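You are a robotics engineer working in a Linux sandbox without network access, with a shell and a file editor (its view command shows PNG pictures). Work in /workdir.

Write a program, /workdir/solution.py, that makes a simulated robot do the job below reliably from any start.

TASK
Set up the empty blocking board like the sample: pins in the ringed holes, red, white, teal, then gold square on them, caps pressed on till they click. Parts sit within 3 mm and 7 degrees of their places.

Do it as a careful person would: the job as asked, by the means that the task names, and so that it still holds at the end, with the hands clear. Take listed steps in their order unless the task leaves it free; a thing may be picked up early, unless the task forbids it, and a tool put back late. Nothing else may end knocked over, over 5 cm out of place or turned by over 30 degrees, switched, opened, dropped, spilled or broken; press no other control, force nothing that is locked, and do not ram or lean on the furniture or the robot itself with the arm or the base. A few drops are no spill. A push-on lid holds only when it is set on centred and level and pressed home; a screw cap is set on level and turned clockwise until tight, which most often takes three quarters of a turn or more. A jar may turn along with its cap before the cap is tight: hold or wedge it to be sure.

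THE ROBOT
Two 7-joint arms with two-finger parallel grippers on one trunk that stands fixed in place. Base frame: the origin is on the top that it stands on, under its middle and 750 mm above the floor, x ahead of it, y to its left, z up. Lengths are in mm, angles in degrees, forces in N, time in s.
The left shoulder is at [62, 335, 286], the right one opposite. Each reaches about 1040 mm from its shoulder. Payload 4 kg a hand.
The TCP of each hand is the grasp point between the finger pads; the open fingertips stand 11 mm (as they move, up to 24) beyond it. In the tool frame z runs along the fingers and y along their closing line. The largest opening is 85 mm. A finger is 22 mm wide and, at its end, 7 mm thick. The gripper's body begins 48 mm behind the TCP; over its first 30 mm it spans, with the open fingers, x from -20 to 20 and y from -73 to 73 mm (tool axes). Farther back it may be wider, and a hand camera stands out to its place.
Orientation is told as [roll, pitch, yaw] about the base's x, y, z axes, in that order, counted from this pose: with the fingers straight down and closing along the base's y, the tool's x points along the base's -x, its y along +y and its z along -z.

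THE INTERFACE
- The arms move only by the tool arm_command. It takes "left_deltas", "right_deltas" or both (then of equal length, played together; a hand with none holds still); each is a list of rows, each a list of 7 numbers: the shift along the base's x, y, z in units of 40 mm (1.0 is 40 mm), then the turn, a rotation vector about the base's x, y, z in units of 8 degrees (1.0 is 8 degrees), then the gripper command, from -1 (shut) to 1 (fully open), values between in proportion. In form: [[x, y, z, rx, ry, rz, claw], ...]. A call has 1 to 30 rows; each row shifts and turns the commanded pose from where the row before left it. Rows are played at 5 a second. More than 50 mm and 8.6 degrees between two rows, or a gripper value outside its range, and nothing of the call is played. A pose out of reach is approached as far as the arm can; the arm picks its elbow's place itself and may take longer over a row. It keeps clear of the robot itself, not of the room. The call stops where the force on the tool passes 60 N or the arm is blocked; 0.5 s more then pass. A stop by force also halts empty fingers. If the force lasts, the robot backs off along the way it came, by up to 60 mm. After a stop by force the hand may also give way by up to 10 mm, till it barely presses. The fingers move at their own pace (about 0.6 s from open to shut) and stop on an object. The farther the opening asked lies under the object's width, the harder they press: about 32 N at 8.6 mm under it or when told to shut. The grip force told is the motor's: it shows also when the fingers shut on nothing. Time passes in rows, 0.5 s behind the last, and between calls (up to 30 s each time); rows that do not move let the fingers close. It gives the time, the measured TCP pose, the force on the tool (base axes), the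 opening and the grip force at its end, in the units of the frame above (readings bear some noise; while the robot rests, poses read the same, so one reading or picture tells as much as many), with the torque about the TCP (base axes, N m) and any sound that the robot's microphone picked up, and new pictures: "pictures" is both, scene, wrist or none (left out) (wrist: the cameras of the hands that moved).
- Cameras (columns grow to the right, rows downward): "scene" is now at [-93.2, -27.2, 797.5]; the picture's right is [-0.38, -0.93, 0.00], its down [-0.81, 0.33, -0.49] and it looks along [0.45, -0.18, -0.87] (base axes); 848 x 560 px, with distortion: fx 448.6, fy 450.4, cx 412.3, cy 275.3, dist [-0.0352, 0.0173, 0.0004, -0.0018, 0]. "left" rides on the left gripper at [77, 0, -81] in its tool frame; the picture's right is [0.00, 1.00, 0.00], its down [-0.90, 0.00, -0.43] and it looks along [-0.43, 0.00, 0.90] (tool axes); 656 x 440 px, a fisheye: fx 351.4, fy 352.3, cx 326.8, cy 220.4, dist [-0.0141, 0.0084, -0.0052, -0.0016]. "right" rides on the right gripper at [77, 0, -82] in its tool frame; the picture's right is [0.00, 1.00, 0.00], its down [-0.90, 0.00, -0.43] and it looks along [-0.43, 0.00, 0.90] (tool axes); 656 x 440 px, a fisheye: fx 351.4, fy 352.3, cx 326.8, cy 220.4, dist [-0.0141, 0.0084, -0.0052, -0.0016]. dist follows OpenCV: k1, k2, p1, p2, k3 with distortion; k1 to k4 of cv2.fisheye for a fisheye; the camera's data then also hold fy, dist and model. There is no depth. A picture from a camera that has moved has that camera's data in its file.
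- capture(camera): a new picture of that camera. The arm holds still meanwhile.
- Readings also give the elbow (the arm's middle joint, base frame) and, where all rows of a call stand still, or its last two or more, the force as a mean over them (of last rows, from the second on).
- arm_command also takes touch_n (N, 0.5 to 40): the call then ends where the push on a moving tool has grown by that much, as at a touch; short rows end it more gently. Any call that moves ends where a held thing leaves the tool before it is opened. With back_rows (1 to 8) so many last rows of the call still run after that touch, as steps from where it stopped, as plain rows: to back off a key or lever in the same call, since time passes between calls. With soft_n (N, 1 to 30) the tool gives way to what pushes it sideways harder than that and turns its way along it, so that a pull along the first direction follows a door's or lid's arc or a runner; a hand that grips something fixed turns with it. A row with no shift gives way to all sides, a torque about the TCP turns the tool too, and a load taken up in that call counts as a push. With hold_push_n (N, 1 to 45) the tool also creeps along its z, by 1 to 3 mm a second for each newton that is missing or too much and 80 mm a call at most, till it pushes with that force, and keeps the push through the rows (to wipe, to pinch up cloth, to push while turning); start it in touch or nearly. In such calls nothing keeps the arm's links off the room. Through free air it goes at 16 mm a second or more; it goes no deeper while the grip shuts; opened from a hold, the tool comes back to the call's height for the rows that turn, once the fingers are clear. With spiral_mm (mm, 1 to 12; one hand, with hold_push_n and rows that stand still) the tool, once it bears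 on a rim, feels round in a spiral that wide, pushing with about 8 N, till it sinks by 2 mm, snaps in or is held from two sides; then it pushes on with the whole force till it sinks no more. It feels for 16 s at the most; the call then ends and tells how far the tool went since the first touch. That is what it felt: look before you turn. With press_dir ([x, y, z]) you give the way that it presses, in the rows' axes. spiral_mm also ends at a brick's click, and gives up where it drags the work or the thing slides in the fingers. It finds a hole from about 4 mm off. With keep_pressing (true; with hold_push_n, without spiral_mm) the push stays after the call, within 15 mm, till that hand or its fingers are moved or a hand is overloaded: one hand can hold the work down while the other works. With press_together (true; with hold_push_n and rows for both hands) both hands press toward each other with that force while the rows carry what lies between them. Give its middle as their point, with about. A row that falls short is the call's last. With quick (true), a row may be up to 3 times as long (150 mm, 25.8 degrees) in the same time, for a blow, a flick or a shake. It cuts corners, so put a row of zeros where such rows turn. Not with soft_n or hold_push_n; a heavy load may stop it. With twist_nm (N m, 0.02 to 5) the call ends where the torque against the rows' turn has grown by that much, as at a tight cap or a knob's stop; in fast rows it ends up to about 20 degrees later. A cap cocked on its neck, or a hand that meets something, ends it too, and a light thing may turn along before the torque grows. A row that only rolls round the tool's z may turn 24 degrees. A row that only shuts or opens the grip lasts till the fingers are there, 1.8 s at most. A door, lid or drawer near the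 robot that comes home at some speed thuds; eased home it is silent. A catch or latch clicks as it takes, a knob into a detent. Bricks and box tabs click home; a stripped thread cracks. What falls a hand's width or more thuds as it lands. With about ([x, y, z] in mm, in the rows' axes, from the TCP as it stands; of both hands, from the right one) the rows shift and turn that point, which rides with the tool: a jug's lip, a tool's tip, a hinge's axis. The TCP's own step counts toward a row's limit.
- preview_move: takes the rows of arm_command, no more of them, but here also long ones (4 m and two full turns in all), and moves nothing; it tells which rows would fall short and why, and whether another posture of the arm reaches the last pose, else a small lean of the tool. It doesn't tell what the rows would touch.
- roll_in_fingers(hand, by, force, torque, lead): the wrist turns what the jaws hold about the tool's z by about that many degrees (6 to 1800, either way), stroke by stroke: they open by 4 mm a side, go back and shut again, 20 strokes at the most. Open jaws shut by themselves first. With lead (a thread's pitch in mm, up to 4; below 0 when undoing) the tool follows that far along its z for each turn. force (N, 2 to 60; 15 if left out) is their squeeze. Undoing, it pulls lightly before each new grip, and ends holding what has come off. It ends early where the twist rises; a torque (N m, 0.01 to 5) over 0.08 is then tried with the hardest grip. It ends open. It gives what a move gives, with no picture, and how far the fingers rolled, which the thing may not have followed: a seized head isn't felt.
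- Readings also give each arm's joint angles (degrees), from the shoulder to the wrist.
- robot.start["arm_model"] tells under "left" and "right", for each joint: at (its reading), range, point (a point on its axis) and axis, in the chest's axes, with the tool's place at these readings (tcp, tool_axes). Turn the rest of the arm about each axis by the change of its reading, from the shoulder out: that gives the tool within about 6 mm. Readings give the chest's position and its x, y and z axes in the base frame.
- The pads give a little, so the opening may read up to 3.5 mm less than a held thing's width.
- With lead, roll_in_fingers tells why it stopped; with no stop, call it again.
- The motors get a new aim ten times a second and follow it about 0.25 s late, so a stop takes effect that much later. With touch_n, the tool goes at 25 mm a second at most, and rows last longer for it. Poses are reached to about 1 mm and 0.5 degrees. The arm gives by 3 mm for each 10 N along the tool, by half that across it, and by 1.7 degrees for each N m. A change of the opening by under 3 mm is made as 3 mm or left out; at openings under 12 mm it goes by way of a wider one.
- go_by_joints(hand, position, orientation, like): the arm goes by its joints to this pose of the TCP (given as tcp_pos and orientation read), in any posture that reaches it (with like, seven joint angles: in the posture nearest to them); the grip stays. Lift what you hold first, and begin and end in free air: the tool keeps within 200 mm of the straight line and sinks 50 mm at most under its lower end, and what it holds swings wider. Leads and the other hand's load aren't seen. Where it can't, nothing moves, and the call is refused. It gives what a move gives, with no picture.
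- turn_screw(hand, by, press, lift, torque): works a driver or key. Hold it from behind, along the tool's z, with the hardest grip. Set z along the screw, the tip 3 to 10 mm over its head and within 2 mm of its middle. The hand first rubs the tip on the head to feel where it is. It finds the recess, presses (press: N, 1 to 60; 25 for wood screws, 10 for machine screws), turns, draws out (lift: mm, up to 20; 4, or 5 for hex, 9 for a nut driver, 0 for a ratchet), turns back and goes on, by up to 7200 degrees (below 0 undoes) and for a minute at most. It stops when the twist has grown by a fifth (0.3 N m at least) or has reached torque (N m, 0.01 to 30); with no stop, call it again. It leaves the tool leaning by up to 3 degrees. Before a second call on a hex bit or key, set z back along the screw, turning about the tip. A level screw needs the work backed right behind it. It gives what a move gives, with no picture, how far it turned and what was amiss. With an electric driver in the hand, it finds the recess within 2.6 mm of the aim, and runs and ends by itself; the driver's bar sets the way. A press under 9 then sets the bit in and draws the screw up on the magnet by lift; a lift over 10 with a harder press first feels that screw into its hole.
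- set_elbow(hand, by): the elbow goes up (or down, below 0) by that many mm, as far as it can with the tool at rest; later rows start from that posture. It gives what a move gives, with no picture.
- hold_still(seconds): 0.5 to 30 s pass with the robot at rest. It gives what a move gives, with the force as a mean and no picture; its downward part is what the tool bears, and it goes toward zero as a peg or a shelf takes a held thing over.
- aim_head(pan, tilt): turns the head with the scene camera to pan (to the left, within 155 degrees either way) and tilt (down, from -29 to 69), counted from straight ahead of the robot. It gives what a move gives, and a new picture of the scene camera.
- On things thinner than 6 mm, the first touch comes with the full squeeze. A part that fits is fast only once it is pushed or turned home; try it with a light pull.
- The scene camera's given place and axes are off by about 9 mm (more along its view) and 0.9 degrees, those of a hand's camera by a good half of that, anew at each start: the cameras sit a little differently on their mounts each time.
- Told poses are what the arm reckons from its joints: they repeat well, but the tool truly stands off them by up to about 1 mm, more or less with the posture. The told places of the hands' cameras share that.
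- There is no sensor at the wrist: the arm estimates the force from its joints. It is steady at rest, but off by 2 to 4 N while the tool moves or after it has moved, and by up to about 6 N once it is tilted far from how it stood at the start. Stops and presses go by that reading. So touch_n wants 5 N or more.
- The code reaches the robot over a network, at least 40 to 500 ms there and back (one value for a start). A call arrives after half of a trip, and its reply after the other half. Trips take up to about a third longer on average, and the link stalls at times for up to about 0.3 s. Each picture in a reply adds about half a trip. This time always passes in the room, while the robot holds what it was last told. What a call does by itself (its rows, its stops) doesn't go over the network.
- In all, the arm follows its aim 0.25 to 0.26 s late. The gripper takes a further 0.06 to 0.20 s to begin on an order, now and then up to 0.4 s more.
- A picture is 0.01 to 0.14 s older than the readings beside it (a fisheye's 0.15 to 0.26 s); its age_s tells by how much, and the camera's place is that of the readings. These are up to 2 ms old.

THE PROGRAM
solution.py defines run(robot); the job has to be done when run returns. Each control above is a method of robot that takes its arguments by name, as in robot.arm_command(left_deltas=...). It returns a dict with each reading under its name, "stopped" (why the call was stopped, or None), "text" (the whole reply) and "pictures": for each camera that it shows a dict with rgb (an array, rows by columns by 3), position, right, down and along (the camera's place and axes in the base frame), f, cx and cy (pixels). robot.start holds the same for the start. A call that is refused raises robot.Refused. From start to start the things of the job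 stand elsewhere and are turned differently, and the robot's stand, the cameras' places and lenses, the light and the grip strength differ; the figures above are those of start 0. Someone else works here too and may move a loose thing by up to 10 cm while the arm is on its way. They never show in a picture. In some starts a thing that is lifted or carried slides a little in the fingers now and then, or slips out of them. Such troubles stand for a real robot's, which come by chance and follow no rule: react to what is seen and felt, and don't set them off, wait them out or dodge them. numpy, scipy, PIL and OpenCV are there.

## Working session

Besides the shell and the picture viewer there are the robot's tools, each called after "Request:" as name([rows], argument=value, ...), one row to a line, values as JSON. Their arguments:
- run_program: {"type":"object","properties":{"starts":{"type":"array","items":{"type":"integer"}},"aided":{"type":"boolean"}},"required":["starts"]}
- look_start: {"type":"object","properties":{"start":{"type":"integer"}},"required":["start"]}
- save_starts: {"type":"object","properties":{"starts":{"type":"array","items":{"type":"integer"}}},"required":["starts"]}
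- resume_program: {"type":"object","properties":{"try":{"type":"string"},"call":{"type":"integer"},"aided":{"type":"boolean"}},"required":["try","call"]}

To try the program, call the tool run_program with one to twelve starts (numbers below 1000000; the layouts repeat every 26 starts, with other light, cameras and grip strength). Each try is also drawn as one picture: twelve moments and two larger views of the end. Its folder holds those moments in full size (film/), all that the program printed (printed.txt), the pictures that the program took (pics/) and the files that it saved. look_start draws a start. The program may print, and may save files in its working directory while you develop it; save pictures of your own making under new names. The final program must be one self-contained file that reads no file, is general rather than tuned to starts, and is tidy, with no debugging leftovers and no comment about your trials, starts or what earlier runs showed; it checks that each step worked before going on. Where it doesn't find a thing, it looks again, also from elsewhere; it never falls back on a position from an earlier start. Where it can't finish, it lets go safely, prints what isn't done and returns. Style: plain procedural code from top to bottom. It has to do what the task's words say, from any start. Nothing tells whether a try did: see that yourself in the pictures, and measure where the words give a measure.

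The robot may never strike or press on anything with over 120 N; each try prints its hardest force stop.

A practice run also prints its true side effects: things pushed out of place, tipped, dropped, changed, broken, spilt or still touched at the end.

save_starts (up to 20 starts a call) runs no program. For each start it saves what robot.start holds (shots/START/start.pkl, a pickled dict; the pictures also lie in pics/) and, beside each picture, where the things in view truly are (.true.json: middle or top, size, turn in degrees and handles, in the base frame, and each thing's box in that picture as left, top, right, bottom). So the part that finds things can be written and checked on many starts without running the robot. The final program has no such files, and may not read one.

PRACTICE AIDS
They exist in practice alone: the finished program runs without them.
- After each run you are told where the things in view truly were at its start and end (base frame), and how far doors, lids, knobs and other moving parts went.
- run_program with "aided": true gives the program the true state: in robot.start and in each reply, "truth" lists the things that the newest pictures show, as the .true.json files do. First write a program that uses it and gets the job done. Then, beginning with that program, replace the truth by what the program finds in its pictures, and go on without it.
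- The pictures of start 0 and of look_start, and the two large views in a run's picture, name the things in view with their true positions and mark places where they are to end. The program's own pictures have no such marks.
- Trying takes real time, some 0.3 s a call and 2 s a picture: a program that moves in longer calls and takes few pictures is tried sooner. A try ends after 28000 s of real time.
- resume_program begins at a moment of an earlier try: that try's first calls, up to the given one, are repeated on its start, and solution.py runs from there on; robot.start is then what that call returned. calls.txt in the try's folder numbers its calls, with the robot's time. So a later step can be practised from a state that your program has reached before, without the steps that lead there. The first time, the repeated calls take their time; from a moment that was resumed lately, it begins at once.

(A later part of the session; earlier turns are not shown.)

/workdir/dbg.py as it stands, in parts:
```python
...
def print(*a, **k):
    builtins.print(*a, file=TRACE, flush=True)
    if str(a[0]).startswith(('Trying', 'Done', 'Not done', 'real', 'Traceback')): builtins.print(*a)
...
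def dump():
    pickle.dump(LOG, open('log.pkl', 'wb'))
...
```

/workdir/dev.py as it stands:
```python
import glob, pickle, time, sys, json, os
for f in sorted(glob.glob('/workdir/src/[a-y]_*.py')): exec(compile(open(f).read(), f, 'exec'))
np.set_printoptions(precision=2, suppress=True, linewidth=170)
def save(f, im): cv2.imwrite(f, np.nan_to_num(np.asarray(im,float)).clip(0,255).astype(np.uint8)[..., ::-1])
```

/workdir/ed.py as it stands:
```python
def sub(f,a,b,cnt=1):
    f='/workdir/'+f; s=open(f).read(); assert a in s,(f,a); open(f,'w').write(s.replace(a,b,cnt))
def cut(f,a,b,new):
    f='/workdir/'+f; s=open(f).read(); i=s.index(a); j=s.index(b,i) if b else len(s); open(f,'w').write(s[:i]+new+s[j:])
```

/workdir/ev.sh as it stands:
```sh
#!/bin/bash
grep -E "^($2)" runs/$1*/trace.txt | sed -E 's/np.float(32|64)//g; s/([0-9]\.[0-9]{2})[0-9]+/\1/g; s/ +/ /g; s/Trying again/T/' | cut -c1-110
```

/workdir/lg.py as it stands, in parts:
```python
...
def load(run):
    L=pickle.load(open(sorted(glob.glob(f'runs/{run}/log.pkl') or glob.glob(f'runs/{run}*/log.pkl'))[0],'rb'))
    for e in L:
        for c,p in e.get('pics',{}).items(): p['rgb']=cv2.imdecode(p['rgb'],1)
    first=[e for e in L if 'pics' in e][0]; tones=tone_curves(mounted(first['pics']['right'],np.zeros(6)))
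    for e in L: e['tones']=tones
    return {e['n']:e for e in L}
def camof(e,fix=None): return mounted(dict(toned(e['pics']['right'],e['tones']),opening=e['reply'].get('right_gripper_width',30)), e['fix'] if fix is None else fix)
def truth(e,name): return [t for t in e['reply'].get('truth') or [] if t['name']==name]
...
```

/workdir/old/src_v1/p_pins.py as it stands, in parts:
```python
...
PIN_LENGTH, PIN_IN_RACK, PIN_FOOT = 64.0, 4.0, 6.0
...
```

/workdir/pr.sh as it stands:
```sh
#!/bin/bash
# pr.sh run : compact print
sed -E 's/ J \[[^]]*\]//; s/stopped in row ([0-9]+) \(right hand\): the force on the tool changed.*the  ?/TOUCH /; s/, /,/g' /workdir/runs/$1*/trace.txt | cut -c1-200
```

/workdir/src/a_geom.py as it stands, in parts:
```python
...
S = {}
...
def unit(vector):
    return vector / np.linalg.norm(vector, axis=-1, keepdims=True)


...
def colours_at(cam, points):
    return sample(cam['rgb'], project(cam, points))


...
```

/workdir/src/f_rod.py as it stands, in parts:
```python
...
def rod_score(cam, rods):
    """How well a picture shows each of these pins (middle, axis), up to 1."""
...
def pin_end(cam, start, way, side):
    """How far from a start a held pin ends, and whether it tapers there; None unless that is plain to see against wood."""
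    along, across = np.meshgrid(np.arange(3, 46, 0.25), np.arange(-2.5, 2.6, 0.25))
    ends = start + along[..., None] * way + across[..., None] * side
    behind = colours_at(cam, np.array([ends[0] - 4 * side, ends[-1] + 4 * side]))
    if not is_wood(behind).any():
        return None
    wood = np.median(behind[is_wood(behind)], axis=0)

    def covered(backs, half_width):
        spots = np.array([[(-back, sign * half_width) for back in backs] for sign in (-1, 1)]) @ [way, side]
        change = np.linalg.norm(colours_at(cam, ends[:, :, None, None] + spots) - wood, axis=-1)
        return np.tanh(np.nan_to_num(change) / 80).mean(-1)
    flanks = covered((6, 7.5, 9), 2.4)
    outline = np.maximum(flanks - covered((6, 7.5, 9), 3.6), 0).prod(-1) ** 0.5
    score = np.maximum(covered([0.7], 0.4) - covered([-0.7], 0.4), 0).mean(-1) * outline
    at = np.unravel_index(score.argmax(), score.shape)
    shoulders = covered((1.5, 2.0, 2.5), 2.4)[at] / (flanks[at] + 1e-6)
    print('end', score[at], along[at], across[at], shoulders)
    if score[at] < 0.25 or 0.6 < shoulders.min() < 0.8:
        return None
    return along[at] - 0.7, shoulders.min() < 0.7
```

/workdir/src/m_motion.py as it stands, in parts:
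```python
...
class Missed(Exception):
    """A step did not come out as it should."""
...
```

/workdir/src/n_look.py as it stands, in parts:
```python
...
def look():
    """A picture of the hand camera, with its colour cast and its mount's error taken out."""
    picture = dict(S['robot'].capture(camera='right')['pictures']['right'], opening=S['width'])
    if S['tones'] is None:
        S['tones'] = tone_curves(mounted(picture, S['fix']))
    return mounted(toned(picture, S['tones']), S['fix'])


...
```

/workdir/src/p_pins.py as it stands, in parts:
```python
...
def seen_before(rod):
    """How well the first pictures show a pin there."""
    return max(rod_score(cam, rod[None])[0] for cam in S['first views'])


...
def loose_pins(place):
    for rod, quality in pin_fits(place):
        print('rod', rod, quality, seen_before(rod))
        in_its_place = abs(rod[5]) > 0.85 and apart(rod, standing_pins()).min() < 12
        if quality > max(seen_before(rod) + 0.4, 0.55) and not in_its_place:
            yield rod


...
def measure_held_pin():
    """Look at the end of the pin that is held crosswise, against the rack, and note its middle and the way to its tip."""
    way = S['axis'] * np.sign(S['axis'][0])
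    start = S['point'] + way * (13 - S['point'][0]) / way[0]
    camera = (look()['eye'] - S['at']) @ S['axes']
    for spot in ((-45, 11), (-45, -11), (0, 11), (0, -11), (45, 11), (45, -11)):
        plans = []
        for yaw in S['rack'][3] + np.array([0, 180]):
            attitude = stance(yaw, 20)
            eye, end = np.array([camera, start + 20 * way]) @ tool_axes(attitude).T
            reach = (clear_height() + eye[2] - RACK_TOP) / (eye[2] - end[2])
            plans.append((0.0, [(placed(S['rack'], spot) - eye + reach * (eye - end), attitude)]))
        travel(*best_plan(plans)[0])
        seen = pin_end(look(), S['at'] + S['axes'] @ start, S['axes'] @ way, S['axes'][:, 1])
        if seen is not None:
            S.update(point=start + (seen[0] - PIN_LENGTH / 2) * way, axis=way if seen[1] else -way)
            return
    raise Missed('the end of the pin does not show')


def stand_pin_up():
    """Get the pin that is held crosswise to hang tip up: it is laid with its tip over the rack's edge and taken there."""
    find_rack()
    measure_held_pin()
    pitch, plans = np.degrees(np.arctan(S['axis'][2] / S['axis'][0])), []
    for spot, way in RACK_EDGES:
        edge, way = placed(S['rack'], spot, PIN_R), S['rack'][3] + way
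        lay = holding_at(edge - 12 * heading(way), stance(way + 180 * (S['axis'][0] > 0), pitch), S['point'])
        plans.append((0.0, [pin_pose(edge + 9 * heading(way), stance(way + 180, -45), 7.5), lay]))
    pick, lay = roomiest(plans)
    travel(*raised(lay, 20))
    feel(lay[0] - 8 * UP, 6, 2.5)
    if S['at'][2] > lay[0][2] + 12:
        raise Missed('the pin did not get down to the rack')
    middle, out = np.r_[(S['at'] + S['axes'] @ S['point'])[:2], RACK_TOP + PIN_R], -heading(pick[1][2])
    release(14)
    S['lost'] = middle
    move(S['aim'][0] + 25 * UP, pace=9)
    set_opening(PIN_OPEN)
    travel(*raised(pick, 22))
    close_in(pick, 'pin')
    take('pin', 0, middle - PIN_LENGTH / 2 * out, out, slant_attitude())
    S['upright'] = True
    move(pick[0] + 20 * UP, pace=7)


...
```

View /tmp/a.png

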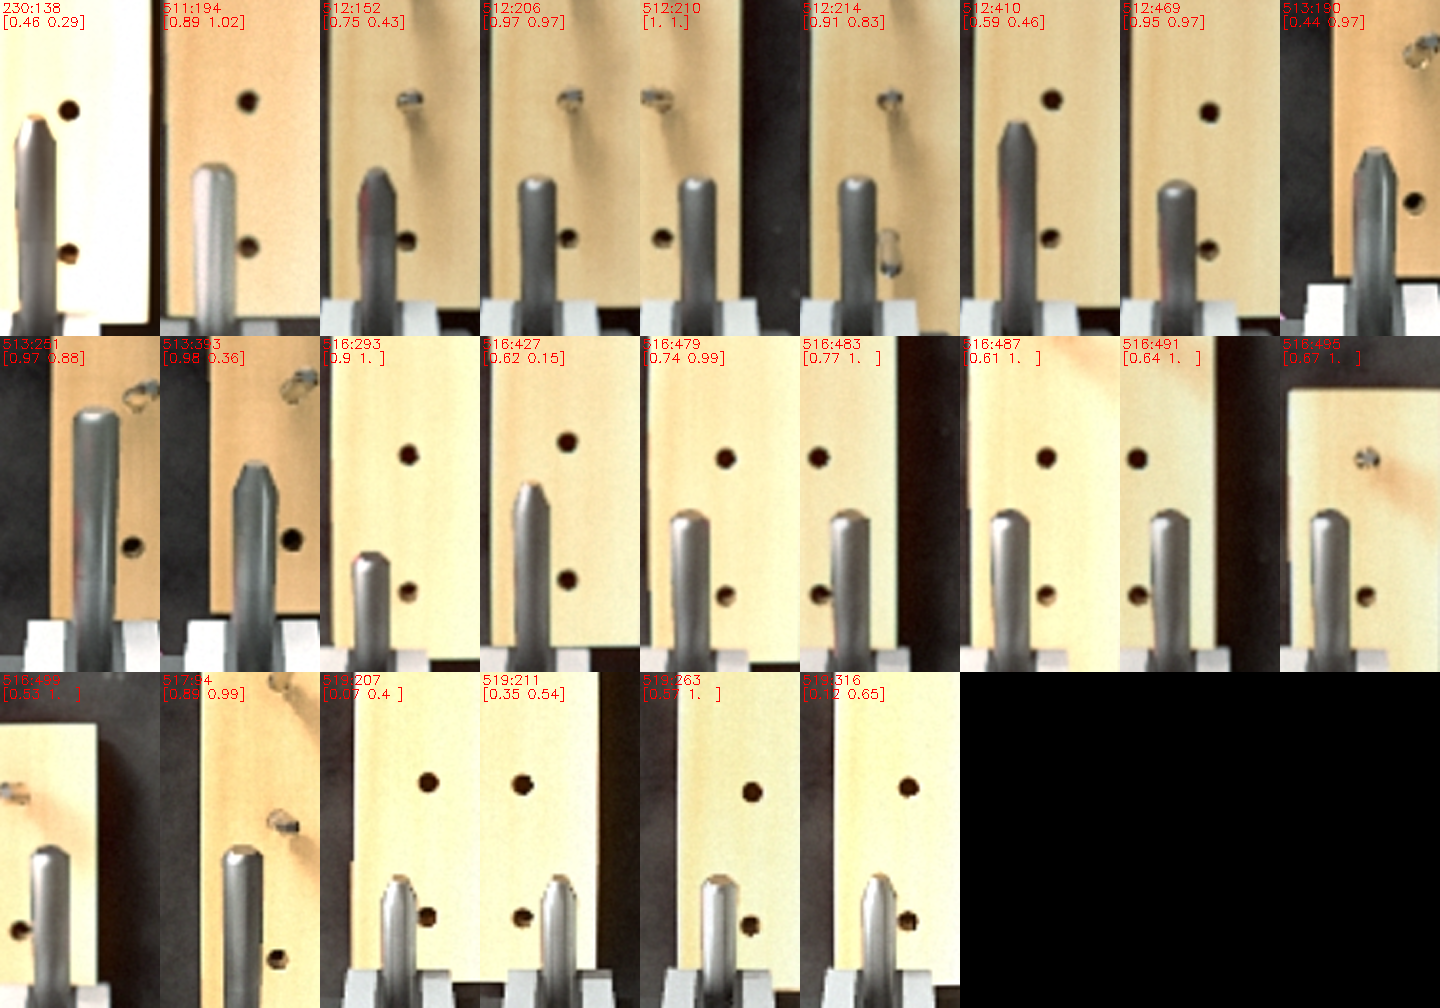

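```bash
cd /workdir && cat > /tmp/t.py <<'E'
from lg import *
import re
D=[]
tips={'230:138','512:152','512:410','513:190','513:393','516:427','519:207','519:211','519:316'}
for d in sorted(glob.glob('runs/024*')):
    T=open(d+'/trace.txt').read().split('\n')
    ns=[(int(re.search(r'#(\d+)',T[i-1]).group(1)),T[i]) for i in range(len(T)) if T[i].startswith('end')]
    if not ns: continue
    L=load(d[5:])
    for n,t in ns:
        e=L[n]; cam=camof(e); p=e['state']['point']; best=None
        want=[float(v) for v in t.split()[1:3]]
        for a in range(-20,21,5):
            way=np.array([np.cos(np.radians(a)),0,np.sin(np.radians(a))]); st=p+way*(13-p[0])/way[0]
            out=[]; globals()['print']=lambda *x:out.append(x)
            args=(cam,e['at']+e['axes']@st,e['axes']@way,e['axes'][:,1]); pin_end.__globals__['print']=lambda *x:out.append(x); pin_end(*args)
            c=abs(out[0][1]-want[0])*20+abs(out[0][2]-want[1])
            if best is None or c<best[0]: best=(c,args)
        k=d[-3:]+':'+str(n); D.append((k,k in tips,*best[1]))
pickle.dump(D,open('ends3.pkl','wb'))
E
python3 /tmp/t.py
cat > p1.py <<'E'
from ed import *
cut('src/f_rod.py',"    shoulders = covered(",None,'''    # The pin's width at a place is the span between the outermost points that differ from the wood.
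    backs, offsets = np.array([1.5, 2.0, 2.5, 7.0, 8.0, 9.0]), np.arange(-4.2, 4.21, 0.1)
    rows = colours_at(cam, ends[at] - backs[:, None, None] * way + offsets[:, None] * side)
    inside = np.linalg.norm(rows - wood, axis=-1) > 45
    widths = 0.1 * (len(offsets) - inside.argmax(1) - inside[:, ::-1].argmax(1)) * inside.any(1)
    taper = widths[3:].mean() - widths[:3].mean()
    print('end', score[at], along[at], across[at], taper, widths)
    if score[at] < 0.25 or 0.7 < taper < 1.0:
        return None
    return along[at] - 0.7, taper > 0.85
''')
E
python3 p1.py; cat > t12.py <<'E'
from lg import *
for s,n,*a in pickle.load(open('ends.pkl','rb'))+pickle.load(open('ends2.pkl','rb'))+pickle.load(open('ends3.pkl','rb')):
    out=[]; pin_end.__globals__['print']=lambda *x:out.append(x); r=pin_end(*a); del pin_end.__globals__['print']
    if out and out[0][1]>0.2: print(s,n,'%.2f'%out[0][1],'taper %.2f'%out[0][4],out[0][5],r and r[1])
E
python3 t12.py
```

```text
411 575 0.54 taper -0.40 [7.  7.1 6.3 7.2 6.  6. ] False
411 673 0.36 taper -0.53 [5.9 7.1 7.7 6.4 6.4 6.3] False
412 256 0.25 taper 0.90 [5.6 5.8 5.3 6.6 6.9 5.9] None
413 87 0.67 taper -0.30 [7.3 6.4 6.4 6.5 6.4 6.3] False
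413 201 0.80 taper 0.43 [5.3 6.  6.4 6.4 6.3 6.3] False
414 204 0.65 taper 0.23 [6.  6.2 6.2 6.3 6.4 6.4] False
414 299 0.52 taper 1.63 [4.8 5.4 5.9 6.2 6.3 8.5] True
415 208 0.73 taper -0.30 [6.3 6.5 6.7 6.1 6.2 6.3] False
415 309 0.23 taper -0.37 [6.5 6.7 6.8 6.3 6.3 6.3] None
415 406 0.32 taper 0.67 [6.2 6.7 6.9 7.6 7.6 6.6] False
415 506 0.33 taper 1.33 [5.6 6.3 6.5 7.2 7.6 7.6] True
415 726 0.58 taper 0.43 [6.1 6.2 6.3 7.3 6.3 6.3] False
415 826 0.76 taper -0.03 [6.1 6.2 6.5 6.1 6.3 6.3] False
415 925 0.51 taper 2.43 [4.3 4.6 5.2 7.  7.2 7.2] True
415 1024 0.40 taper 1.10 [6.1 6.3 6.4 7.2 7.3 7.6] True
415 1122 0.47 taper 1.07 [5.9 6.1 6.  6.1 7.5 7.6] True
415 1197 0.75 taper 0.20 [5.8 6.2 6.2 6.2 6.2 6.4] False
415 1299 0.41 taper 0.30 [6.1 6.2 6.2 6.9 6.2 6.3] False
415 1637 0.44 taper 2.93 [3.3 3.7 3.7 6.1 6.2 7.2] True
415 1735 0.50 taper 2.27 [4.2 4.5 5.1 7.2 7.2 6.2] True
022_start414:87 False 0.39 taper 1.33 [5.2 5.9 6.2 6.5 7.4 7.4] True
022_start414:166 False 0.71 taper 0.17 [5.9 6.1 6.2 6.2 6.2 6.3] False
022_start414:269 False 0.77 taper -0.73 [6.8 7.1 6.9 6.2 6.2 6.2] False
022_start415:122 True 0.50 taper -0.53 [6.5 6.8 7.  6.3 6.2 6.2] False
022_start416:84 True 0.36 taper 1.17 [3.9 4.3 4.4 5.6 5.2 5.3] True
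022_start416:132 False 0.47 taper -0.83 [6.6 6.3 5.9 5.4 5.4 5.5] False
022_start416:265 False 0.40 taper 0.37 [5.  5.5 5.8 5.7 6.  5.7] False
023_start505:218 True 0.49 taper 0.80 [6.1 6.3 6.5 7.1 7.1 7.1] None
230:138 True 0.48 taper 2.10 [4.8 2.5 4.3 6.1 5.9 5.9] True
511:194 False 0.56 taper 0.27 [5.4 5.8 5.9 6.  6.  5.9] False
512:152 True 0.27 taper 0.00 [8.5 8.5 8.5 8.5 8.5 8.5] False
512:206 False 0.23 taper 0.07 [8.3 8.5 8.5 8.5 8.5 8.5] None
512:210 False 0.24 taper 0.60 [6.4 6.4 6.3 6.3 7.3 7.3] None
512:214 False 0.28 taper -1.10 [8.5 8.5 8.5 8.5 6.7 7. ] False
512:410 True 0.67 taper 1.93 [4.3 4.6 5.  6.6 6.5 6.6] True
512:469 False 0.73 taper 0.27 [5.7 6.2 6.3 6.3 6.3 6.4] False
513:190 True 0.34 taper 1.77 [5.9 4.9 5.2 7.6 7.6 6.1] True
513:251 False 0.39 taper -0.10 [6.1 5.9 6.  5.9 5.9 5.9] False
513:393 True 0.37 taper 0.43 [6.  5.8 6.5 6.  6.  7.6] False
516:293 False 0.64 taper 0.90 [5.6 6.3 6.4 7.4 7.3 6.3] None
516:427 True 0.46 taper 1.97 [3.5 4.5 4.8 6.4 6.2 6.1] True
516:479 False 0.66 taper 0.23 [6.2 6.2 5.5 6.2 6.2 6.2] False
516:483 False 0.48 taper 0.37 [6.2 5.5 5.6 6.1 6.1 6.2] False
516:487 False 0.80 taper 0.60 [5.9 5.9 5.5 6.3 6.4 6.4] False
516:491 False 0.47 taper 0.60 [6.  5.4 5.6 6.2 6.3 6.3] False
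516:495 False 0.57 taper 0.27 [5.9 6.1 5.9 6.2 6.2 6.3] False
516:499 False 0.53 taper 0.50 [5.9 5.9 5.5 6.2 6.3 6.3] False
517:94 False 0.76 taper 0.30 [5.4 6.  6.4 6.2 6.3 6.2] False
519:207 True 0.24 taper 4.17 [2.8 2.5 4.1 7.3 7.3 7.3] None
519:211 True 0.35 taper 2.73 [4.8 3.2 5.1 6.1 7.6 7.6] True
519:263 False 0.49 taper 0.47 [6.1 6.3 6.3 6.1 7.  7. ] False
519:316 True 0.46 taper 3.73 [2.4 2.4 4.1 6.1 7.  7. ] True
```

```bash
cd /workdir && cat > p1.py <<'E'
from ed import *
cut('src/f_rod.py',"    # The pin's width at a place",None,'''    shoulders = covered((1.5, 2.0, 2.5), 2.4)[at] / (flanks[at] + 1e-6)
    print('end', score[at], along[at], across[at], shoulders)
    return (along[at] - 0.7, (shoulders.mean() + shoulders.min()) / 2) if score[at] > 0.25 else None
''')
sub('src/f_rod.py','"""How far from a start a held pin ends, and whether it tapers there; None unless that is plain to see against wood."""',
 '"""How far from a start a held pin ends, and how blunt it is there (up to 1); None unless that shows against wood."""')
sub('src/p_pins.py','''    for spot in ((-45, 11),''','''    seen = []
    for spot in ((-45, 11),''')
cut('src/p_pins.py',"        seen = pin_end(look()","def stand_pin_up",'''        end = pin_end(look(), S['at'] + S['axes'] @ start, S['axes'] @ way, S['axes'][:, 1])
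        seen += [] if end is None else [end]
        if len(seen) == 3:
            break
    if not seen:
        raise Missed('the end of the pin does not show')
    length, bluntness = np.median(seen, axis=0)
    S.update(point=start + (length - PIN_LENGTH / 2) * way, axis=way if bluntness < 0.61 else -way)


''')
E
python3 p1.py; for s in 514 515; do ./ev.sh 024_start$s 'rod|Trying|Not' | head -24; grep injected runs/024_start$s/printed.txt;  ./pr.sh 024_start$s | grep -E "capture|^rod" | sed -n '18,45p' | cut -c1-90; done
```

```text
T: the pin is not in the hand.
rod [586.04 -55.54 24. 0.86 0.51 0. ] 0.79 0.48
rod [ 397.58 -146.12 41.67 0.04 0.11 0.99] 0.35 0.20
rod [ 376.04 -178.85 42.08 0.01 0.03 1. ] 0.39 0.11
rod [ 361.23 -206.65 3. -0.86 0.5 0. ] 0.10 0.03
rod [599.77 -69.95 5.95 0.83 0.56 0.05] 0.27 0.26
rod [602.91 -42.64 40.42 0.01 0.17 0.99] 0.31 0.42
rod [ 566.4 -277.1 3. 0.7 0.72 0. ] 0.02 0.11
rod [ 480.52 -133.04 3. -0.57 0.82 0. ] 0.04 0.63
rod [ 340.8 -320.53 3. -0.98 0.17 0. ] 0.25 0.54
rod [222.65 23.89 3. 0.68 0.73 0. ] 0.35 0.14
T: the pin was not found.
rod [585.46 -56.08 24. 0.88 0.48 0. ] 0.79 0.52
rod [ 324.54 -409.56 14.45 -0.81 -0. -0.59] 0.72 0.44
rod [ 397.2 -145.66 41.52 0.05 0.1 0.99] 0.35 0.22
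rod [ 376.68 -177.87 42.72 0.04 0.08 1. ] 0.38 0.15
rod [ 361.46 -206.74 3. -0.86 0.5 0. ] 0.11 0.03
rod [604.5 -67.03 5.77 0.81 0.58 0.04] 0.35 0.29
rod [602.69 -43.74 36.82 0.01 0.19 0.98] 0.26 0.34
rod [ 578.36 -264.99 3. 0.69 0.72 0. ] -0.04 0.07
rod [ 477.92 -129.71 3. -0.56 0.83 0. ] 0.06 0.60
rod [ 344.58 -321.17 3. -0.98 0.19 0. ] 0.27 0.50
rod [219.39 20.85 3. 0.68 0.73 0. ] 0.37 0.17
T: the pin was not found.
injected pin 3 [528.5, -70.9, 157.6]
  #112 capture lookouts/look_at/look
  #116 capture slant_views/look_at/look
  #121 capture slant_views/look_at/look
rod [586.04 -55.54  24.     0.86   0.51   0.  ] 0.7990658573839078 0.48562423984209696
  #126 capture slant_views/look_at/look
  #131 capture slant_views/look_at/look
  #136 capture slant_views/look_at/look
  #140 capture lookouts/look_at/look
  #144 capture lookouts/look_at/look
  #148 capture slant_views/look_at/look
  #153 capture slant_views/look_at/look
rod [ 397.58 -146.12   41.67    0.04    0.11    0.99] 0.35396449750755227 0.20701486008404
  #158 capture slant_views/look_at/look
  #163 capture slant_views/look_at/look
rod [ 376.04 -178.85   42.08    0.01    0.03    1.  ] 0.3913878776693204 0.110493632530172
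  #168 capture slant_views/look_at/look
  #173 capture slant_views/look_at/look
rod [ 361.23 -206.65    3.     -0.86    0.5     0.  ] 0.1060733689165183 0.030870447183648
  #178 capture lookouts/look_at/look
  #182 capture slant_views/look_at/look
  #187 capture slant_views/look_at/look
rod [599.77 -69.95   5.95   0.83   0.56   0.05] 0.2719950731197172 0.2679696222146352
  #192 capture slant_views/look_at/look
  #197 capture slant_views/look_at/look
rod [602.91 -42.64  40.42   0.01   0.17   0.99] 0.3155077737717468 0.421741361481448
  #202 capture slant_views/look_at/look
  #207 capture slant_views/look_at/look
rod [ 566.4  -277.1     3.      0.7     0.72    0.  ] 0.024808384180035947 0.1195270312329
T: the pin is not in the hand.
rod [ 299.78 -318.73 22.2 0.73 0.55 0.4 ] 0.64 0.49
rod [ 372.61 -168.83 24. 0.56 0.83 0. ] 0.48 0.05
rod [ 338.79 -227.38 3. -0.32 0.95 0. ] 0.01 0.05
rod [ 304.67 -336.19 40.96 -0.57 0.14 -0.81] 0.36 0.39
rod [ 529.69 -319.71 24. 0.69 0.73 0. ] -0.01 0.01
rod [577.05 -31.63 40.85 0.02 0.03 -1. ] 0.29 0.90
rod [599.55 8.88 37.96 -0.04 0.06 -1. ] 0.26 0.72
rod [ 240.74 -253.65 6.22 0.75 0.62 0.23] 0.36 0.03
rod [ 273.93 -288.26 9.66 0.74 0.66 0.09] 0.35 0.40
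rod [ 250.29 -281.66 18.91 -0.26 0.79 0.55] 0.40 0.56
T: the pin was not found.
rod [ 279.04 -269.33 3. -0.43 0.9 0. ] 0.49 0.32
rod [ 369.02 -171.21 24. 0.63 0.77 0. ] 0.48 0.03
rod [ 369.26 -170.79 24. 0.64 0.76 0. ] 0.49 0.03
rod [ 339.07 -228.32 3. -0.32 0.95 0. ] 0.04 0.03
rod [ 523.47 -327.79 24. 0.69 0.72 0. ] -0.02 0.00
rod [577.18 -30.86 40.19 -0.02 0.03 1. ] 0.32 0.90
rod [ 617.99 -230.73 24. 0.7 0.71 0. ] -0.06 0.01
rod [ 243.9 -248.73 7.66 0.82 0.54 -0.2 ] 0.35 0.22
rod [ 269.45 -277.23 17.43 0.61 0.65 0.45] 0.40 0.43
rod [ 250.75 -281.6 17.84 -0.24 0.81 0.53] 0.42 0.48
T: the pin was not found.
rod [ 373.92 -166.08 24. 0.56 0.83 0. ] 0.52 0.06
injected pin 1 [331.3, -160.6, 152.2]
  #80 capture slant_views/look_at/look
  #85 capture slant_views/look_at/look
  #90 capture slant_views/look_at/look
  #94 capture lookouts/look_at/look
  #98 capture lookouts/look_at/look
  #102 capture slant_views/look_at/look
  #107 capture slant_views/look_at/look
rod [ 372.61 -168.83   24.      0.56    0.83    0.  ] 0.48930455301972636 0.05929879869023
  #112 capture slant_views/look_at/look
  #117 capture slant_views/look_at/look
rod [ 338.79 -227.38    3.     -0.32    0.95    0.  ] 0.011725198784891033 0.0508677516753
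  #122 capture slant_views/look_at/look
  #127 capture slant_views/look_at/look
rod [ 304.67 -336.19   40.96   -0.57    0.14   -0.81] 0.36695664187906624 0.39638802011807
  #132 capture lookouts/look_at/look
  #136 capture slant_views/look_at/look
  #141 capture slant_views/look_at/look
rod [ 529.69 -319.71   24.      0.69    0.73    0.  ] -0.016112118301870815 0.011616093882
  #146 capture slant_views/look_at/look
  #151 capture slant_views/look_at/look
rod [577.05 -31.63  40.85   0.02   0.03  -1.  ] 0.2920988262077378 0.9029734920999489
  #156 capture slant_views/look_at/look
  #161 capture slant_views/look_at/look
rod [599.55   8.88  37.96  -0.04   0.06  -1.  ] 0.2659024304738447 0.7237302103855956
  #166 capture lookouts/look_at/look
  #170 capture slant_views/look_at/look
  #175 capture slant_views/look_at/look
rod [ 240.74 -253.65    6.22    0.75    0.62    0.23] 0.3667481768357103 0.032285333424806
```

```bash
cd /workdir && cat > t14.py <<'E'
from lg import *
import re
rows=[]
for d in sorted(glob.glob('runs/024*')+glob.glob('runs/023*')+glob.glob('runs/022*')):
    T=open(d+'/trace.txt').read().split('\n')
    if not any(t.startswith('rod') for t in T): continue
    L=load(d[5:])
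    ci=[i for i,t in enumerate(T) if t.startswith('calibration')][0]
    caps=[(i,int(re.search(r'#(\d+)',t).group(1)),t) for i,t in enumerate(T) if ' capture ' in t]
    first=[n for i,n,t in caps if i<ci][-7:]+[n for i,n,t in caps if i>ci][:2]
    fix=L[first[-1]]['fix']
    cams=[camof(L[n],fix) for n in first]
    for i,t in enumerate(T):
        if not t.startswith('rod'): continue
        v=[float(x) for x in re.findall(r'-?\d+\.?\d*(?:e-?\d+)?',t)]
        rod=np.array(v[:6]); rod[3:]=unit(rod[3:])
        n=[n for j,n,_ in caps if j<i][-1]
        pins=truth(L[n],'blocking pin')
        hit=[p for p in pins if np.linalg.norm(np.array(p['centre'])-rod[:3])<9]
        b=np.sort([rod_score(c,rod[None])[0] for c in cams])[::-1]
        rows.append((d[5:],rod,v[6],b,hit[0]['tilt'] if hit else None))
pickle.dump(rows,open('rods.pkl','wb'))
for d,rod,q,b,h in rows:
    if (h is not None and 20<h<160) or q>0.42 and q-b[:3].mean()>0.15: print(d[2:3]+d[-3:],rod[:3].round(),rod[5].round(2),'%.2f'%q,b[:4],'%.2f'%(q-b[:3].mean()),h)
E
python3 t14.py
```

```text
2411 [619. -24.  10.] 0.04 0.50 [0.11 0.03 0.01 0.  ] 0.45 None
2411 [ 528. -333.   10.] 0.0 0.64 [0.02 0.01 0.01 0.  ] 0.63 None
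2411 [213.  24.  10.] 0.11 0.72 [0.02 0.   0.   0.  ] 0.71 None
2411 [624. -17.  10.] 0.04 0.51 [0.02 0.01 0.   0.  ] 0.50 None
2411 [536. 152.  10.] 0.04 0.71 [0.24 0.   0.   0.  ] 0.63 None
2411 [ 532. -329.   10.] 0.04 0.79 [0.01 0.01 0.   0.  ] 0.78 None
2411 [213.  24.  10.] 0.11 0.72 [0.02 0.   0.   0.  ] 0.71 None
2412 [ 325. -227.   10.] 0.01 0.70 [0.02 0.01 0.   0.  ] 0.69 None
2412 [ 325. -227.   10.] 0.01 0.71 [0.02 0.02 0.   0.  ] 0.70 None
2412 [ 332. -211.   10.] 0.01 0.78 [0.07 0.06 0.04 0.02] 0.72 None
2412 [ 325. -226.   10.] 0.01 0.71 [0.01 0.   0.   0.  ] 0.71 None
2412 [ 325. -227.   10.] 0.02 0.72 [0.02 0.01 0.   0.  ] 0.71 None
2412 [ 325. -226.   10.] 0.01 0.70 [0.01 0.   0.   0.  ] 0.70 None
2413 [ 348. -142.   10.] 0.01 -0.38 [0.06 0.04 0.01 0.  ] -0.42 90
2413 [ 478. -160.   10.] 0.01 -0.95 [0.07 0.04 0.04 0.03] -1.00 90
2413 [ 504. -142.   10.] 0.01 -0.79 [0.04 0.04 0.03 0.03] -0.83 90
2413 [ 490. -121.   10.] 0.04 -0.68 [0.03 0.03 0.02 0.02] -0.71 121
2413 [ 506. -136.   10.] 0.01 -0.78 [0.02 0.02 0.01 0.01] -0.80 90
2414 [410. -95.  10.] 0.04 0.64 [0.03 0.03 0.02 0.01] 0.62 61
2415 [ 263. -101.   10.] 0.03 0.69 [0.01 0.01 0.   0.  ] 0.69 None
2415 [ 339. -246.   10.] 0.01 -0.40 [0.02 0.01 0.01 0.01] -0.41 90
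2415 [397.  28.  10.] 0.07 0.48 [0.04 0.02 0.01 0.  ] 0.46 None
2415 [220.  21.  10.] 0.06 0.74 [0.01 0.   0.   0.  ] 0.74 None
2415 [ 734. -334.   10.] 0.03 0.78 [0.04 0.02 0.   0.  ] 0.76 None
2415 [ 762. -305.   10.] 0.03 0.63 [0.02 0.   0.   0.  ] 0.62 None
2415 [ 524. -332.   10.] 0.04 0.68 [0.01 0.   0.   0.  ] 0.68 None
2415 [392.  22.  10.] 0.08 0.50 [0.03 0.02 0.   0.  ] 0.48 None
2415 [220.  21.  10.] 0.06 0.71 [0.01 0.01 0.   0.  ] 0.70 None
2415 [220.  21.  10.] 0.07 0.72 [0.06 0.01 0.   0.  ] 0.70 None
2415 [ 759. -308.   10.] 0.03 0.63 [0.02 0.01 0.   0.  ] 0.62 None
2415 [ 544. -313.   10.] 0.04 0.63 [0.01 0.01 0.   0.  ] 0.63 None
2415 [203.  11.  10.] 0.11 0.70 [0.2  0.08 0.01 0.  ] 0.60 None
2415 [225.  28.  10.] 0.07 0.73 [0.02 0.   0.   0.  ] 0.72 None
2415 [220.  21.  10.] 0.06 0.69 [0.01 0.   0.   0.  ] 0.69 None
2415 [393.  26.  10.] 0.08 0.43 [0.07 0.01 0.   0.  ] 0.40 None
2415 [393.  26.  10.] 0.08 0.44 [0.07 0.01 0.   0.  ] 0.41 None
2415 [ 737. -331.   10.] 0.0 0.78 [0.04 0.01 0.   0.  ] 0.77 None
2415 [ 524. -332.   10.] 0.04 0.67 [0.01 0.   0.   0.  ] 0.67 None
2415 [209.   6.  10.] 0.01 0.69 [0.07 0.02 0.01 0.  ] 0.66 None
2415 [ 346. -328.   10.] 0.01 0.69 [0.15 0.13 0.08 0.  ] 0.57 None
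2415 [ 765. -302.   10.] 0.03 0.63 [0.03 0.   0.   0.  ] 0.62 None
2415 [ 524. -333.   10.] 0.04 0.76 [0. 0. 0. 0.] 0.76 None
2415 [212.   9.  10.] 0.01 0.69 [0.15 0.09 0.   0.  ] 0.61 None
2415 [391.  22.  10.] 0.08 0.44 [0.04 0.   0.   0.  ] 0.43 None
2415 [ 347. -329.   10.] 0.01 0.66 [0.08 0.08 0.   0.  ] 0.60 None
2415 [534. 148.  10.] 0.04 0.71 [0. 0. 0. 0.] 0.71 None
2415 [ 734. -334.   10.] 0.03 0.78 [0.04 0.01 0.   0.  ] 0.76 None
2415 [ 525. -331.   10.] 0.04 0.66 [0.01 0.   0.   0.  ] 0.66 None
2416 [ 422. -114.   10.] 0.04 0.62 [0.05 0.01 0.01 0.01] 0.60 63
2416 [ 346. -234.   10.] 0.04 0.65 [0.03 0.02 0.   0.  ] 0.63 None
4230 [578. -26.  24.] 0.0 0.91 [0.03 0.01 0.01 0.  ] 0.89 90
4511 [558. -39.   9.] -0.09 0.83 [0.18 0.14 0.1  0.02] 0.70 None
4511 [554. -35.  24.] 0.0 0.85 [0.03 0.02 0.02 0.  ] 0.83 90
4512 [ 445. -257.   24.] 0.0 0.85 [0.23 0.19 0.04 0.02] 0.70 90
4512 [ 520. -136.   24.] 0.0 0.69 [0.03 0.02 0.01 0.01] 0.67 90
4512 [539. -42.  24.] 0.0 0.69 [0.12 0.06 0.03 0.02] 0.63 90
4512 [ 523. -139.   24.] 0.0 0.64 [0.05 0.04 0.01 0.01] 0.61 90
4513 [ 466. -251.   24.] 0.0 0.87 [0.2  0.14 0.04 0.03] 0.74 90
4513 [ 469. -256.   24.] 0.0 0.86 [0.04 0.03 0.02 0.02] 0.83 90
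4513 [ 516. -124.   24.] 0.0 0.80 [0.02 0.01 0.   0.  ] 0.79 90
4513 [ 437. -271.   24.] 0.0 0.88 [0.1  0.08 0.04 0.04] 0.80 90
4514 [586. -56.  24.] 0.0 0.80 [0.5  0.11 0.04 0.03] 0.58 90
4514 [585. -56.  24.] 0.0 0.79 [0.52 0.21 0.09 0.04] 0.52 90
4514 [ 325. -410.   14.] -0.59 0.72 [0.44 0.19 0.08 0.  ] 0.49 None
4514 [584. -57.  24.] 0.0 0.79 [0.49 0.24 0.16 0.03] 0.50 90
4514 [589. -54.  24.] 0.0 0.55 [0.18 0.13 0.04 0.03] 0.44 90
4514 [221.  22.   3.] 0.0 0.43 [0.25 0.19 0.18 0.03] 0.22 None
4515 [ 300. -319.   22.] 0.4 0.65 [0.5  0.38 0.14 0.  ] 0.31 None
4515 [ 373. -169.   24.] 0.0 0.49 [0.06 0.04 0.04 0.03] 0.44 90
4515 [ 369. -171.   24.] 0.0 0.48 [0.04 0.03 0.03 0.02] 0.45 90
4515 [ 369. -171.   24.] 0.0 0.50 [0.04 0.03 0.03 0.02] 0.46 90
4515 [ 374. -166.   24.] 0.0 0.53 [0.07 0.05 0.04 0.04] 0.47 90
4516 [554. -27.  24.] 0.0 0.94 [0.57 0.23 0.1  0.02] 0.63 90
4516 [555. -28.  24.] 0.0 0.92 [0.68 0.27 0.09 0.03] 0.58 90
4516 [ 422. -233.   45.] 0.99 0.43 [0.13 0.1  0.1  0.07] 0.32 0
4516 [ 398. -263.   39.] 1.0 0.44 [0.26 0.24 0.2  0.07] 0.21 0
4516 [555. -26.  24.] 0.0 0.94 [0.5  0.23 0.03 0.02] 0.68 90
4516 [ 362. -236.   24.] 0.0 0.91 [0.03 0.03 0.02 0.  ] 0.88 90
4516 [492. -80.  24.] 0.0 0.89 [0.04 0.02 0.   0.  ] 0.87 90
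4517 [ 392. -228.   24.] 0.0 0.87 [0.04 0.01 0.01 0.01] 0.84 90
4519 [ 336. -303.   28.] -0.84 0.77 [0.54 0.52 0.26 0.04] 0.33 None
4519 [346. -70.   3.] 0.0 0.63 [0.02 0.01 0.01 0.01] 0.62 90
4519 [ 474. -114.   24.] 0.0 0.83 [0.08 0.03 0.02 0.02] 0.78 90
4519 [ 478. -112.   24.] 0.0 0.83 [0.17 0.12 0.1  0.02] 0.71 90
```

```bash
cd /workdir && cat > p1.py <<'E'
from ed import *
sub('src/p_pins.py','''    """How well the first pictures show a pin there."""
    return max(rod_score(cam, rod[None])[0] for cam in S['first views'])''','''    """How well the best three of the first pictures show a pin there."""
    return np.sort([rod_score(cam, rod[None])[0] for cam in S['first views']])[-3:].mean()''')
sub('src/p_pins.py',"quality > max(seen_before(rod) + 0.4, 0.55) and","quality - seen_before(rod) > (0.55 if rod[5] else 0.4) and")
E
python3 p1.py; ./pr.sh 024_start513 | grep -E -B3 -A3 "^refused" | head -70; ./pr.sh 024_start512 | grep -E -B2 -A1 "^refused" | head -30
```

```text
  #202 stand_pin_up/take/grip t 392.1 [490.9,-121.1,40.6] [0.4,-44.9,-8.5] F [-1.0,0.4,0.9] w 6.0 26.9   
  #203 job/set_pin/stand_pin_up t 393.6 [491.0,-120.5,60.2] [0.4,-44.9,-8.5] F [-1.1,0.2,-1.0] w 6.0 27.6   
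  #204 view_board/travel/rise t 396.1 [490.5,-121.0,213.1] [0.4,-44.9,-8.5] F [0.4,0.3,-1.1] w 6.0 27.5   
refused [ 411.11 -179.13  213.  ] [  0.    45.   112.85] it found no way there; nothing moved
refused [ 460. -230.  280.] [  0.   0. 180.] it found no way there; nothing moved
Trying again: the arm found no way.
refused [ 460. -230.  280.] [  0.   0. 180.] it found no way there; nothing moved
refused [ 411.11 -179.13  213.  ] [  0.    45.   112.85] it found no way there; nothing moved
refused [ 460. -230.  280.] [  0.   0. 180.] it found no way there; nothing moved
Trying again: the arm found no way.
refused [ 460. -230.  280.] [  0.   0. 180.] it found no way there; nothing moved
refused [ 411.11 -179.13  213.  ] [  0.    45.   112.85] it found no way there; nothing moved
refused [ 460. -230.  280.] [  0.   0. 180.] it found no way there; nothing moved
Trying again: the arm found no way.
refused [ 460. -230.  280.] [  0.   0. 180.] it found no way there; nothing moved
  #206 job/put_back/travel t 402.3 [491.2,-120.8,66.0] [0.4,-44.9,-8.5] F [-0.6,0.2,0.3] w 6.0 27.5   
  #207 put_back/feel/push t 404.9 [490.6,-120.6,40.5] [0.3,-44.9,-8.4] F [-0.5,0.0,1.5] w 6.0 27.7   
  #208 put_back/release/grip t 406.2 [490.6,-120.8,40.8] [0.4,-44.9,-8.5] F [-0.5,0.1,1.7] w 18.0 0.0   
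--
  #264 stand_pin_up/take/grip t 527.6 [490.9,-120.4,40.6] [-0.1,-44.9,-8.3] F [-1.1,-0.1,2.5] w 6.0 27.7   
  #265 job/set_pin/stand_pin_up t 529.1 [490.4,-120.4,61.5] [0.0,-44.9,-8.3] F [0.2,1.3,-0.4] w 6.0 27.5   
  #266 view_board/travel/rise t 531.5 [490.2,-120.2,214.2] [0.0,-44.9,-8.3] F [-0.9,-0.9,-1.1] w 6.0 27.8   
refused [ 411.11 -179.13  213.  ] [  0.    45.   112.85] it found no way there; nothing moved
  #267 view_board/travel/swing t 539.1 [459.9,-230.2,279.6] [0.0,-0.2,-179.9] F [-0.3,0.4,-1.1] w 6.0 27.9   
  #268 view_board/travel/swing t 546.0 [411.0,-179.3,213.0] [0.1,45.0,113.1] F [0.0,-0.7,-1.2] w 6.0 27.1   
  #269 set_pin/view_board/travel t 547.9 [411.0,-179.2,148.9] [-0.2,44.8,112.3] F [1.0,0.0,1.3] w 6.0 27.2   
--
  #405 stand_pin_up/take/grip t 795.2 [491.0,-120.3,40.7] [0.1,-44.7,-8.4] F [-0.3,-0.6,0.8] w 6.0 27.8   
  #406 job/set_pin/stand_pin_up t 796.6 [491.1,-120.4,61.1] [0.2,-44.8,-8.4] F [-1.2,-1.1,-1.8] w 6.0 27.1   
  #407 view_board/travel/rise t 799.1 [490.6,-120.6,214.1] [0.2,-44.8,-8.5] F [-1.8,-1.0,-1.4] w 6.0 27.4   
refused [ 411.05 -179.07  213.  ] [  0.    45.   112.88] it found no way there; nothing moved
refused [ 460. -230.  280.] [  0.   0. 180.] it found no way there; nothing moved
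Trying again: the arm found no way.
refused [ 460. -230.  280.] [  0.   0. 180.] it found no way there; nothing moved
refused [ 411.05 -179.07  213.  ] [  0.    45.   112.88] it found no way there; nothing moved
refused [ 460. -230.  280.] [  0.   0. 180.] it found no way there; nothing moved
Trying again: the arm found no way.
refused [ 460. -230.  280.] [  0.   0. 180.] it found no way there; nothing moved
refused [ 411.05 -179.07  213.  ] [  0.    45.   112.88] it found no way there; nothing moved
refused [ 460. -230.  280.] [  0.   0. 180.] it found no way there; nothing moved
Not done: pin 1,pin 2,pin 3,pin 4,the red square,the white square,the teal square,the gold square,cap 1,cap 2,cap 3,cap 4,the last check (the arm found no way).
refused [ 460. -230.  280.] [  0.   0. 180.] it found no way there; nothing moved
  #409 job/put_back/travel t 805.2 [490.5,-120.1,66.7] [0.1,-44.8,-8.4] F [0.5,-0.8,0.6] w 6.0 27.3   
  #410 put_back/feel/push t 807.9 [491.5,-120.1,41.0] [0.1,-44.7,-8.4] F [0.1,-0.8,0.4] w 6.0 27.3   
  #411 put_back/release/grip t 809.3 [491.4,-120.1,41.3] [0.1,-44.7,-8.4] F [0.1,-0.8,0.6] w 18.0 0.0   
  #228 job/set_pin/stand_pin_up t 422.9 [495.3,-129.8,60.8] [0.1,-44.8,-12.3] F [0.3,-0.3,2.0] w 5.9 21.2   
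  #229 view_board/travel/rise t 425.2 [495.8,-129.4,214.8] [0.2,-44.8,-12.4] F [1.6,-1.5,1.3] w 5.9 21.8   
refused [ 398.15 -166.28  213.  ] [  0.    45.   115.24] it found no way there; nothing moved
  #230 view_board/travel/swing t 432.6 [460.1,-230.1,280.1] [0.1,-0.1,-180.0] F [-0.7,1.3,-0.2] w 5.9 21.6   
--
  #423 job/set_pin/stand_pin_up t 760.1 [493.9,-130.8,60.9] [-0.1,-45.0,-12.2] F [0.8,-0.4,2.6] w 5.9 21.8   
  #424 view_board/travel/rise t 762.4 [493.5,-130.7,214.0] [0.0,-44.9,-12.2] F [1.7,-0.4,1.8] w 5.9 21.2   
refused [ 398.65 -165.58  213.  ] [  0.    45.   115.27] it found no way there; nothing moved
refused [ 460. -230.  280.] [  0.   0. 180.] it found no way there; nothing moved
Trying again: the arm found no way.
refused [ 460. -230.  280.] [  0.   0. 180.] it found no way there; nothing moved
refused [ 398.65 -165.58  213.  ] [  0.    45.   115.27] it found no way there; nothing moved
refused [ 460. -230.  280.] [  0.   0. 180.] it found no way there; nothing moved
Trying again: the arm found no way.
refused [ 460. -230.  280.] [  0.   0. 180.] it found no way there; nothing moved
refused [ 398.65 -165.58  213.  ] [  0.    45.   115.27] it found no way there; nothing moved
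refused [ 460. -230.  280.] [  0.   0. 180.] it found no way there; nothing moved
Trying again: the arm found no way.
refused [ 460. -230.  280.] [  0.   0. 180.] it found no way there; nothing moved
  #426 job/put_back/travel t 767.6 [494.1,-130.5,65.9] [-0.1,-45.0,-12.1] F [0.2,0.1,2.6] w 5.9 21.1   
--
  #483 job/set_pin/stand_pin_up t 887.8 [495.3,-128.9,60.9] [0.3,-45.0,-12.7] F [1.2,-0.7,1.4] w 5.9 22.0   
  #484 view_board/travel/rise t 890.2 [495.0,-128.7,214.1] [0.4,-45.0,-12.7] F [0.8,-1.0,1.4] w 5.9 21.6   
refused [ 398.56 -165.4   213.  ] [  0.    45.   115.27] it found no way there; nothing moved
  #485 view_board/travel/swing t 897.5 [460.1,-229.8,279.6] [0.2,-0.1,-180.0] F [0.1,-0.9,-0.3] w 5.9 21.5   
```

```bash
cd /workdir && grep -E "#(204|266|267|407) " runs/024_start513/trace.txt | cut -c1-200; grep -l refused runs/*/trace.txt | tr '\n' ' '; echo; grep -h -B1 "^refused" runs/02[3]*/trace.txt runs/01[689]*/trace.txt | cut -c1-190 | head -20; ./ev.sh 024_start230 'leaning|Trying|Not' | tail -12;  ./ev.sh 024_start512 'leaning|Trying|Not' | tail -12; tail -3 runs/024_start230/trace.txt | cut -c1-100
```

```text
  #204 view_board/travel/rise t 396.1 [490.5, -121.0, 213.1] [0.4, -44.9, -8.5] F [0.4, 0.3, -1.1] w 6.0 27.5 J [61, 19, 16, 125, 77, 31, 58]   
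  #266 view_board/travel/rise t 531.5 [490.2, -120.2, 214.2] [0.0, -44.9, -8.3] F [-0.9, -0.9, -1.1] w 6.0 27.8 J [43, 19, -7, 124, 80, 39, 56]   
  #267 view_board/travel/swing t 539.1 [459.9, -230.2, 279.6] [0.0, -0.2, -179.9] F [-0.3, 0.4, -1.1] w 6.0 27.9 J [15, 16, 2, 93, -1, 71, -13]   
  #407 view_board/travel/rise t 799.1 [490.6, -120.6, 214.1] [0.2, -44.8, -8.5] F [-1.8, -1.0, -1.4] w 6.0 27.4 J [61, 19, 16, 125, 76, 31, 59]   
runs/016_start107/trace.txt runs/016_start113/trace.txt runs/018_start210/trace.txt runs/019_start303/trace.txt runs/021_start411/trace.txt runs/022_start413/trace.txt runs/023_start303/trace.txt runs/023_start501/trace.txt runs/024_start512/trace.txt runs/024_start513/trace.txt runs/024_start516/trace.txt 
  #289 put_on_rack/travel/rise t 525.1 [466.2, -142.6, 173.2] [9.6, -30.1, 89.9] F [-2.1, -2.0, -2.0] w 12.4 6.3 J [0, 32, -5, 99, -32, 61, -74]   
refused [553.47 -16.72 173.  ] [  0.   -30.   282.33] it found no way there; nothing moved
--
  #297 put_on_rack/travel/rise t 458.8 [477.8, -155.3, 173.1] [0.1, -19.9, 81.8] F [1.2, -1.0, 1.2] w 12.8 12.4 J [-3, 26, -18, 106, -16, 43, -100]   
refused [508.83   2.57 173.  ] [  0.   -20.   301.61] it found no way there; nothing moved
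--
  #266 put_on_rack/travel/rise t 448.4 [707.1, 70.9, 172.4] [-0.2, -19.7, 86.0] F [-1.7, 0.0, 2.9] w 12.7 10.6 J [25, 68, -1, 18, -16, 84, -119]   
refused [574.3  -31.64 173.  ] [  0.   -20.   265.19] it found no way there; nothing moved
--
  #272 put_on_rack/travel/rise t 452.0 [654.8, 98.4, 172.1] [-5.2, -10.0, 119.2] F [1.2, -1.2, -1.2] w 12.8 8.7 J [33, 67, 9, 18, -18, 90, -92]   
refused [549.18  -5.87 173.  ] [  0.   -10.   298.73] it found no way there; nothing moved
--
  #415 view_board/travel/rise t 676.1 [524.6, -23.3, 172.9] [-0.3, -44.8, -6.4] F [0.0, -1.2, -0.3] w 12.4 11.4 J [53, 32, 0, 110, 76, 39, 57]   
refused [ 431.74 -165.12  173.  ] [  0.    45.   111.73] it found no way there; nothing moved
--
  #270 put_on_rack/travel/rise t 488.4 [466.2, -142.5, 172.9] [10.2, -29.8, 89.9] F [-2.1, -0.9, -1.4] w 12.4 6.7 J [-1, 33, -8, 98, -30, 61, -76]   
refused [553.83 -16.24 173.  ] [  0.   -30.   282.32] it found no way there; nothing moved
T: the pin is not in the hand.
T: the square is not in the hand.
T: the red square was not found.
leaning [ 337.72 -329.65 99.68 73.1 -33.11 -41.61] 0.43 red
T: the red square was not found.
Not done: the red square, the white square, the teal square, the gold square, cap 1, cap 2, cap 3, cap 4, the 
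leaning [ 469.89 -530. -15. 42. 0. 0. ] 2.77e-15 white
leaning [104.2 129.01 -0.66 41. -3.28 4. ] 0.31 white
T: the white square was not found.
leaning [272.09 -75.07 35.32 48.18 21.93 1.39] 0.37 white
leaning [361.63 86.62 60.4 44.98 3.07 21.16] 0.31 white
leaning [ 469.86 -529.95 -15. 42. 0. 0. ] 2.77e-15 white
leaning [111.76 122.25 15.55 35.87 -9.78 14.39] 0.29 white
T: the white square was not found.
leaning [273.75 -76.74 39.44 47.69 17.93 1.23] 0.37 white
leaning [358.93 88.66 53.13 46.37 4.69 24.24] 0.32 white
leaning [111.44 122.18 16.62 32.8 -12.82 25.28] 0.30 white
Not done: the white square, the teal square, the gold square, cap 1, cap 2, cap 3, cap 4, the last check (the 
  #292 capture lookouts/look_at/look
Not done: the red square, the white square, the teal square, the gold square, cap 1, cap 2, cap 3, c
real 1455
```

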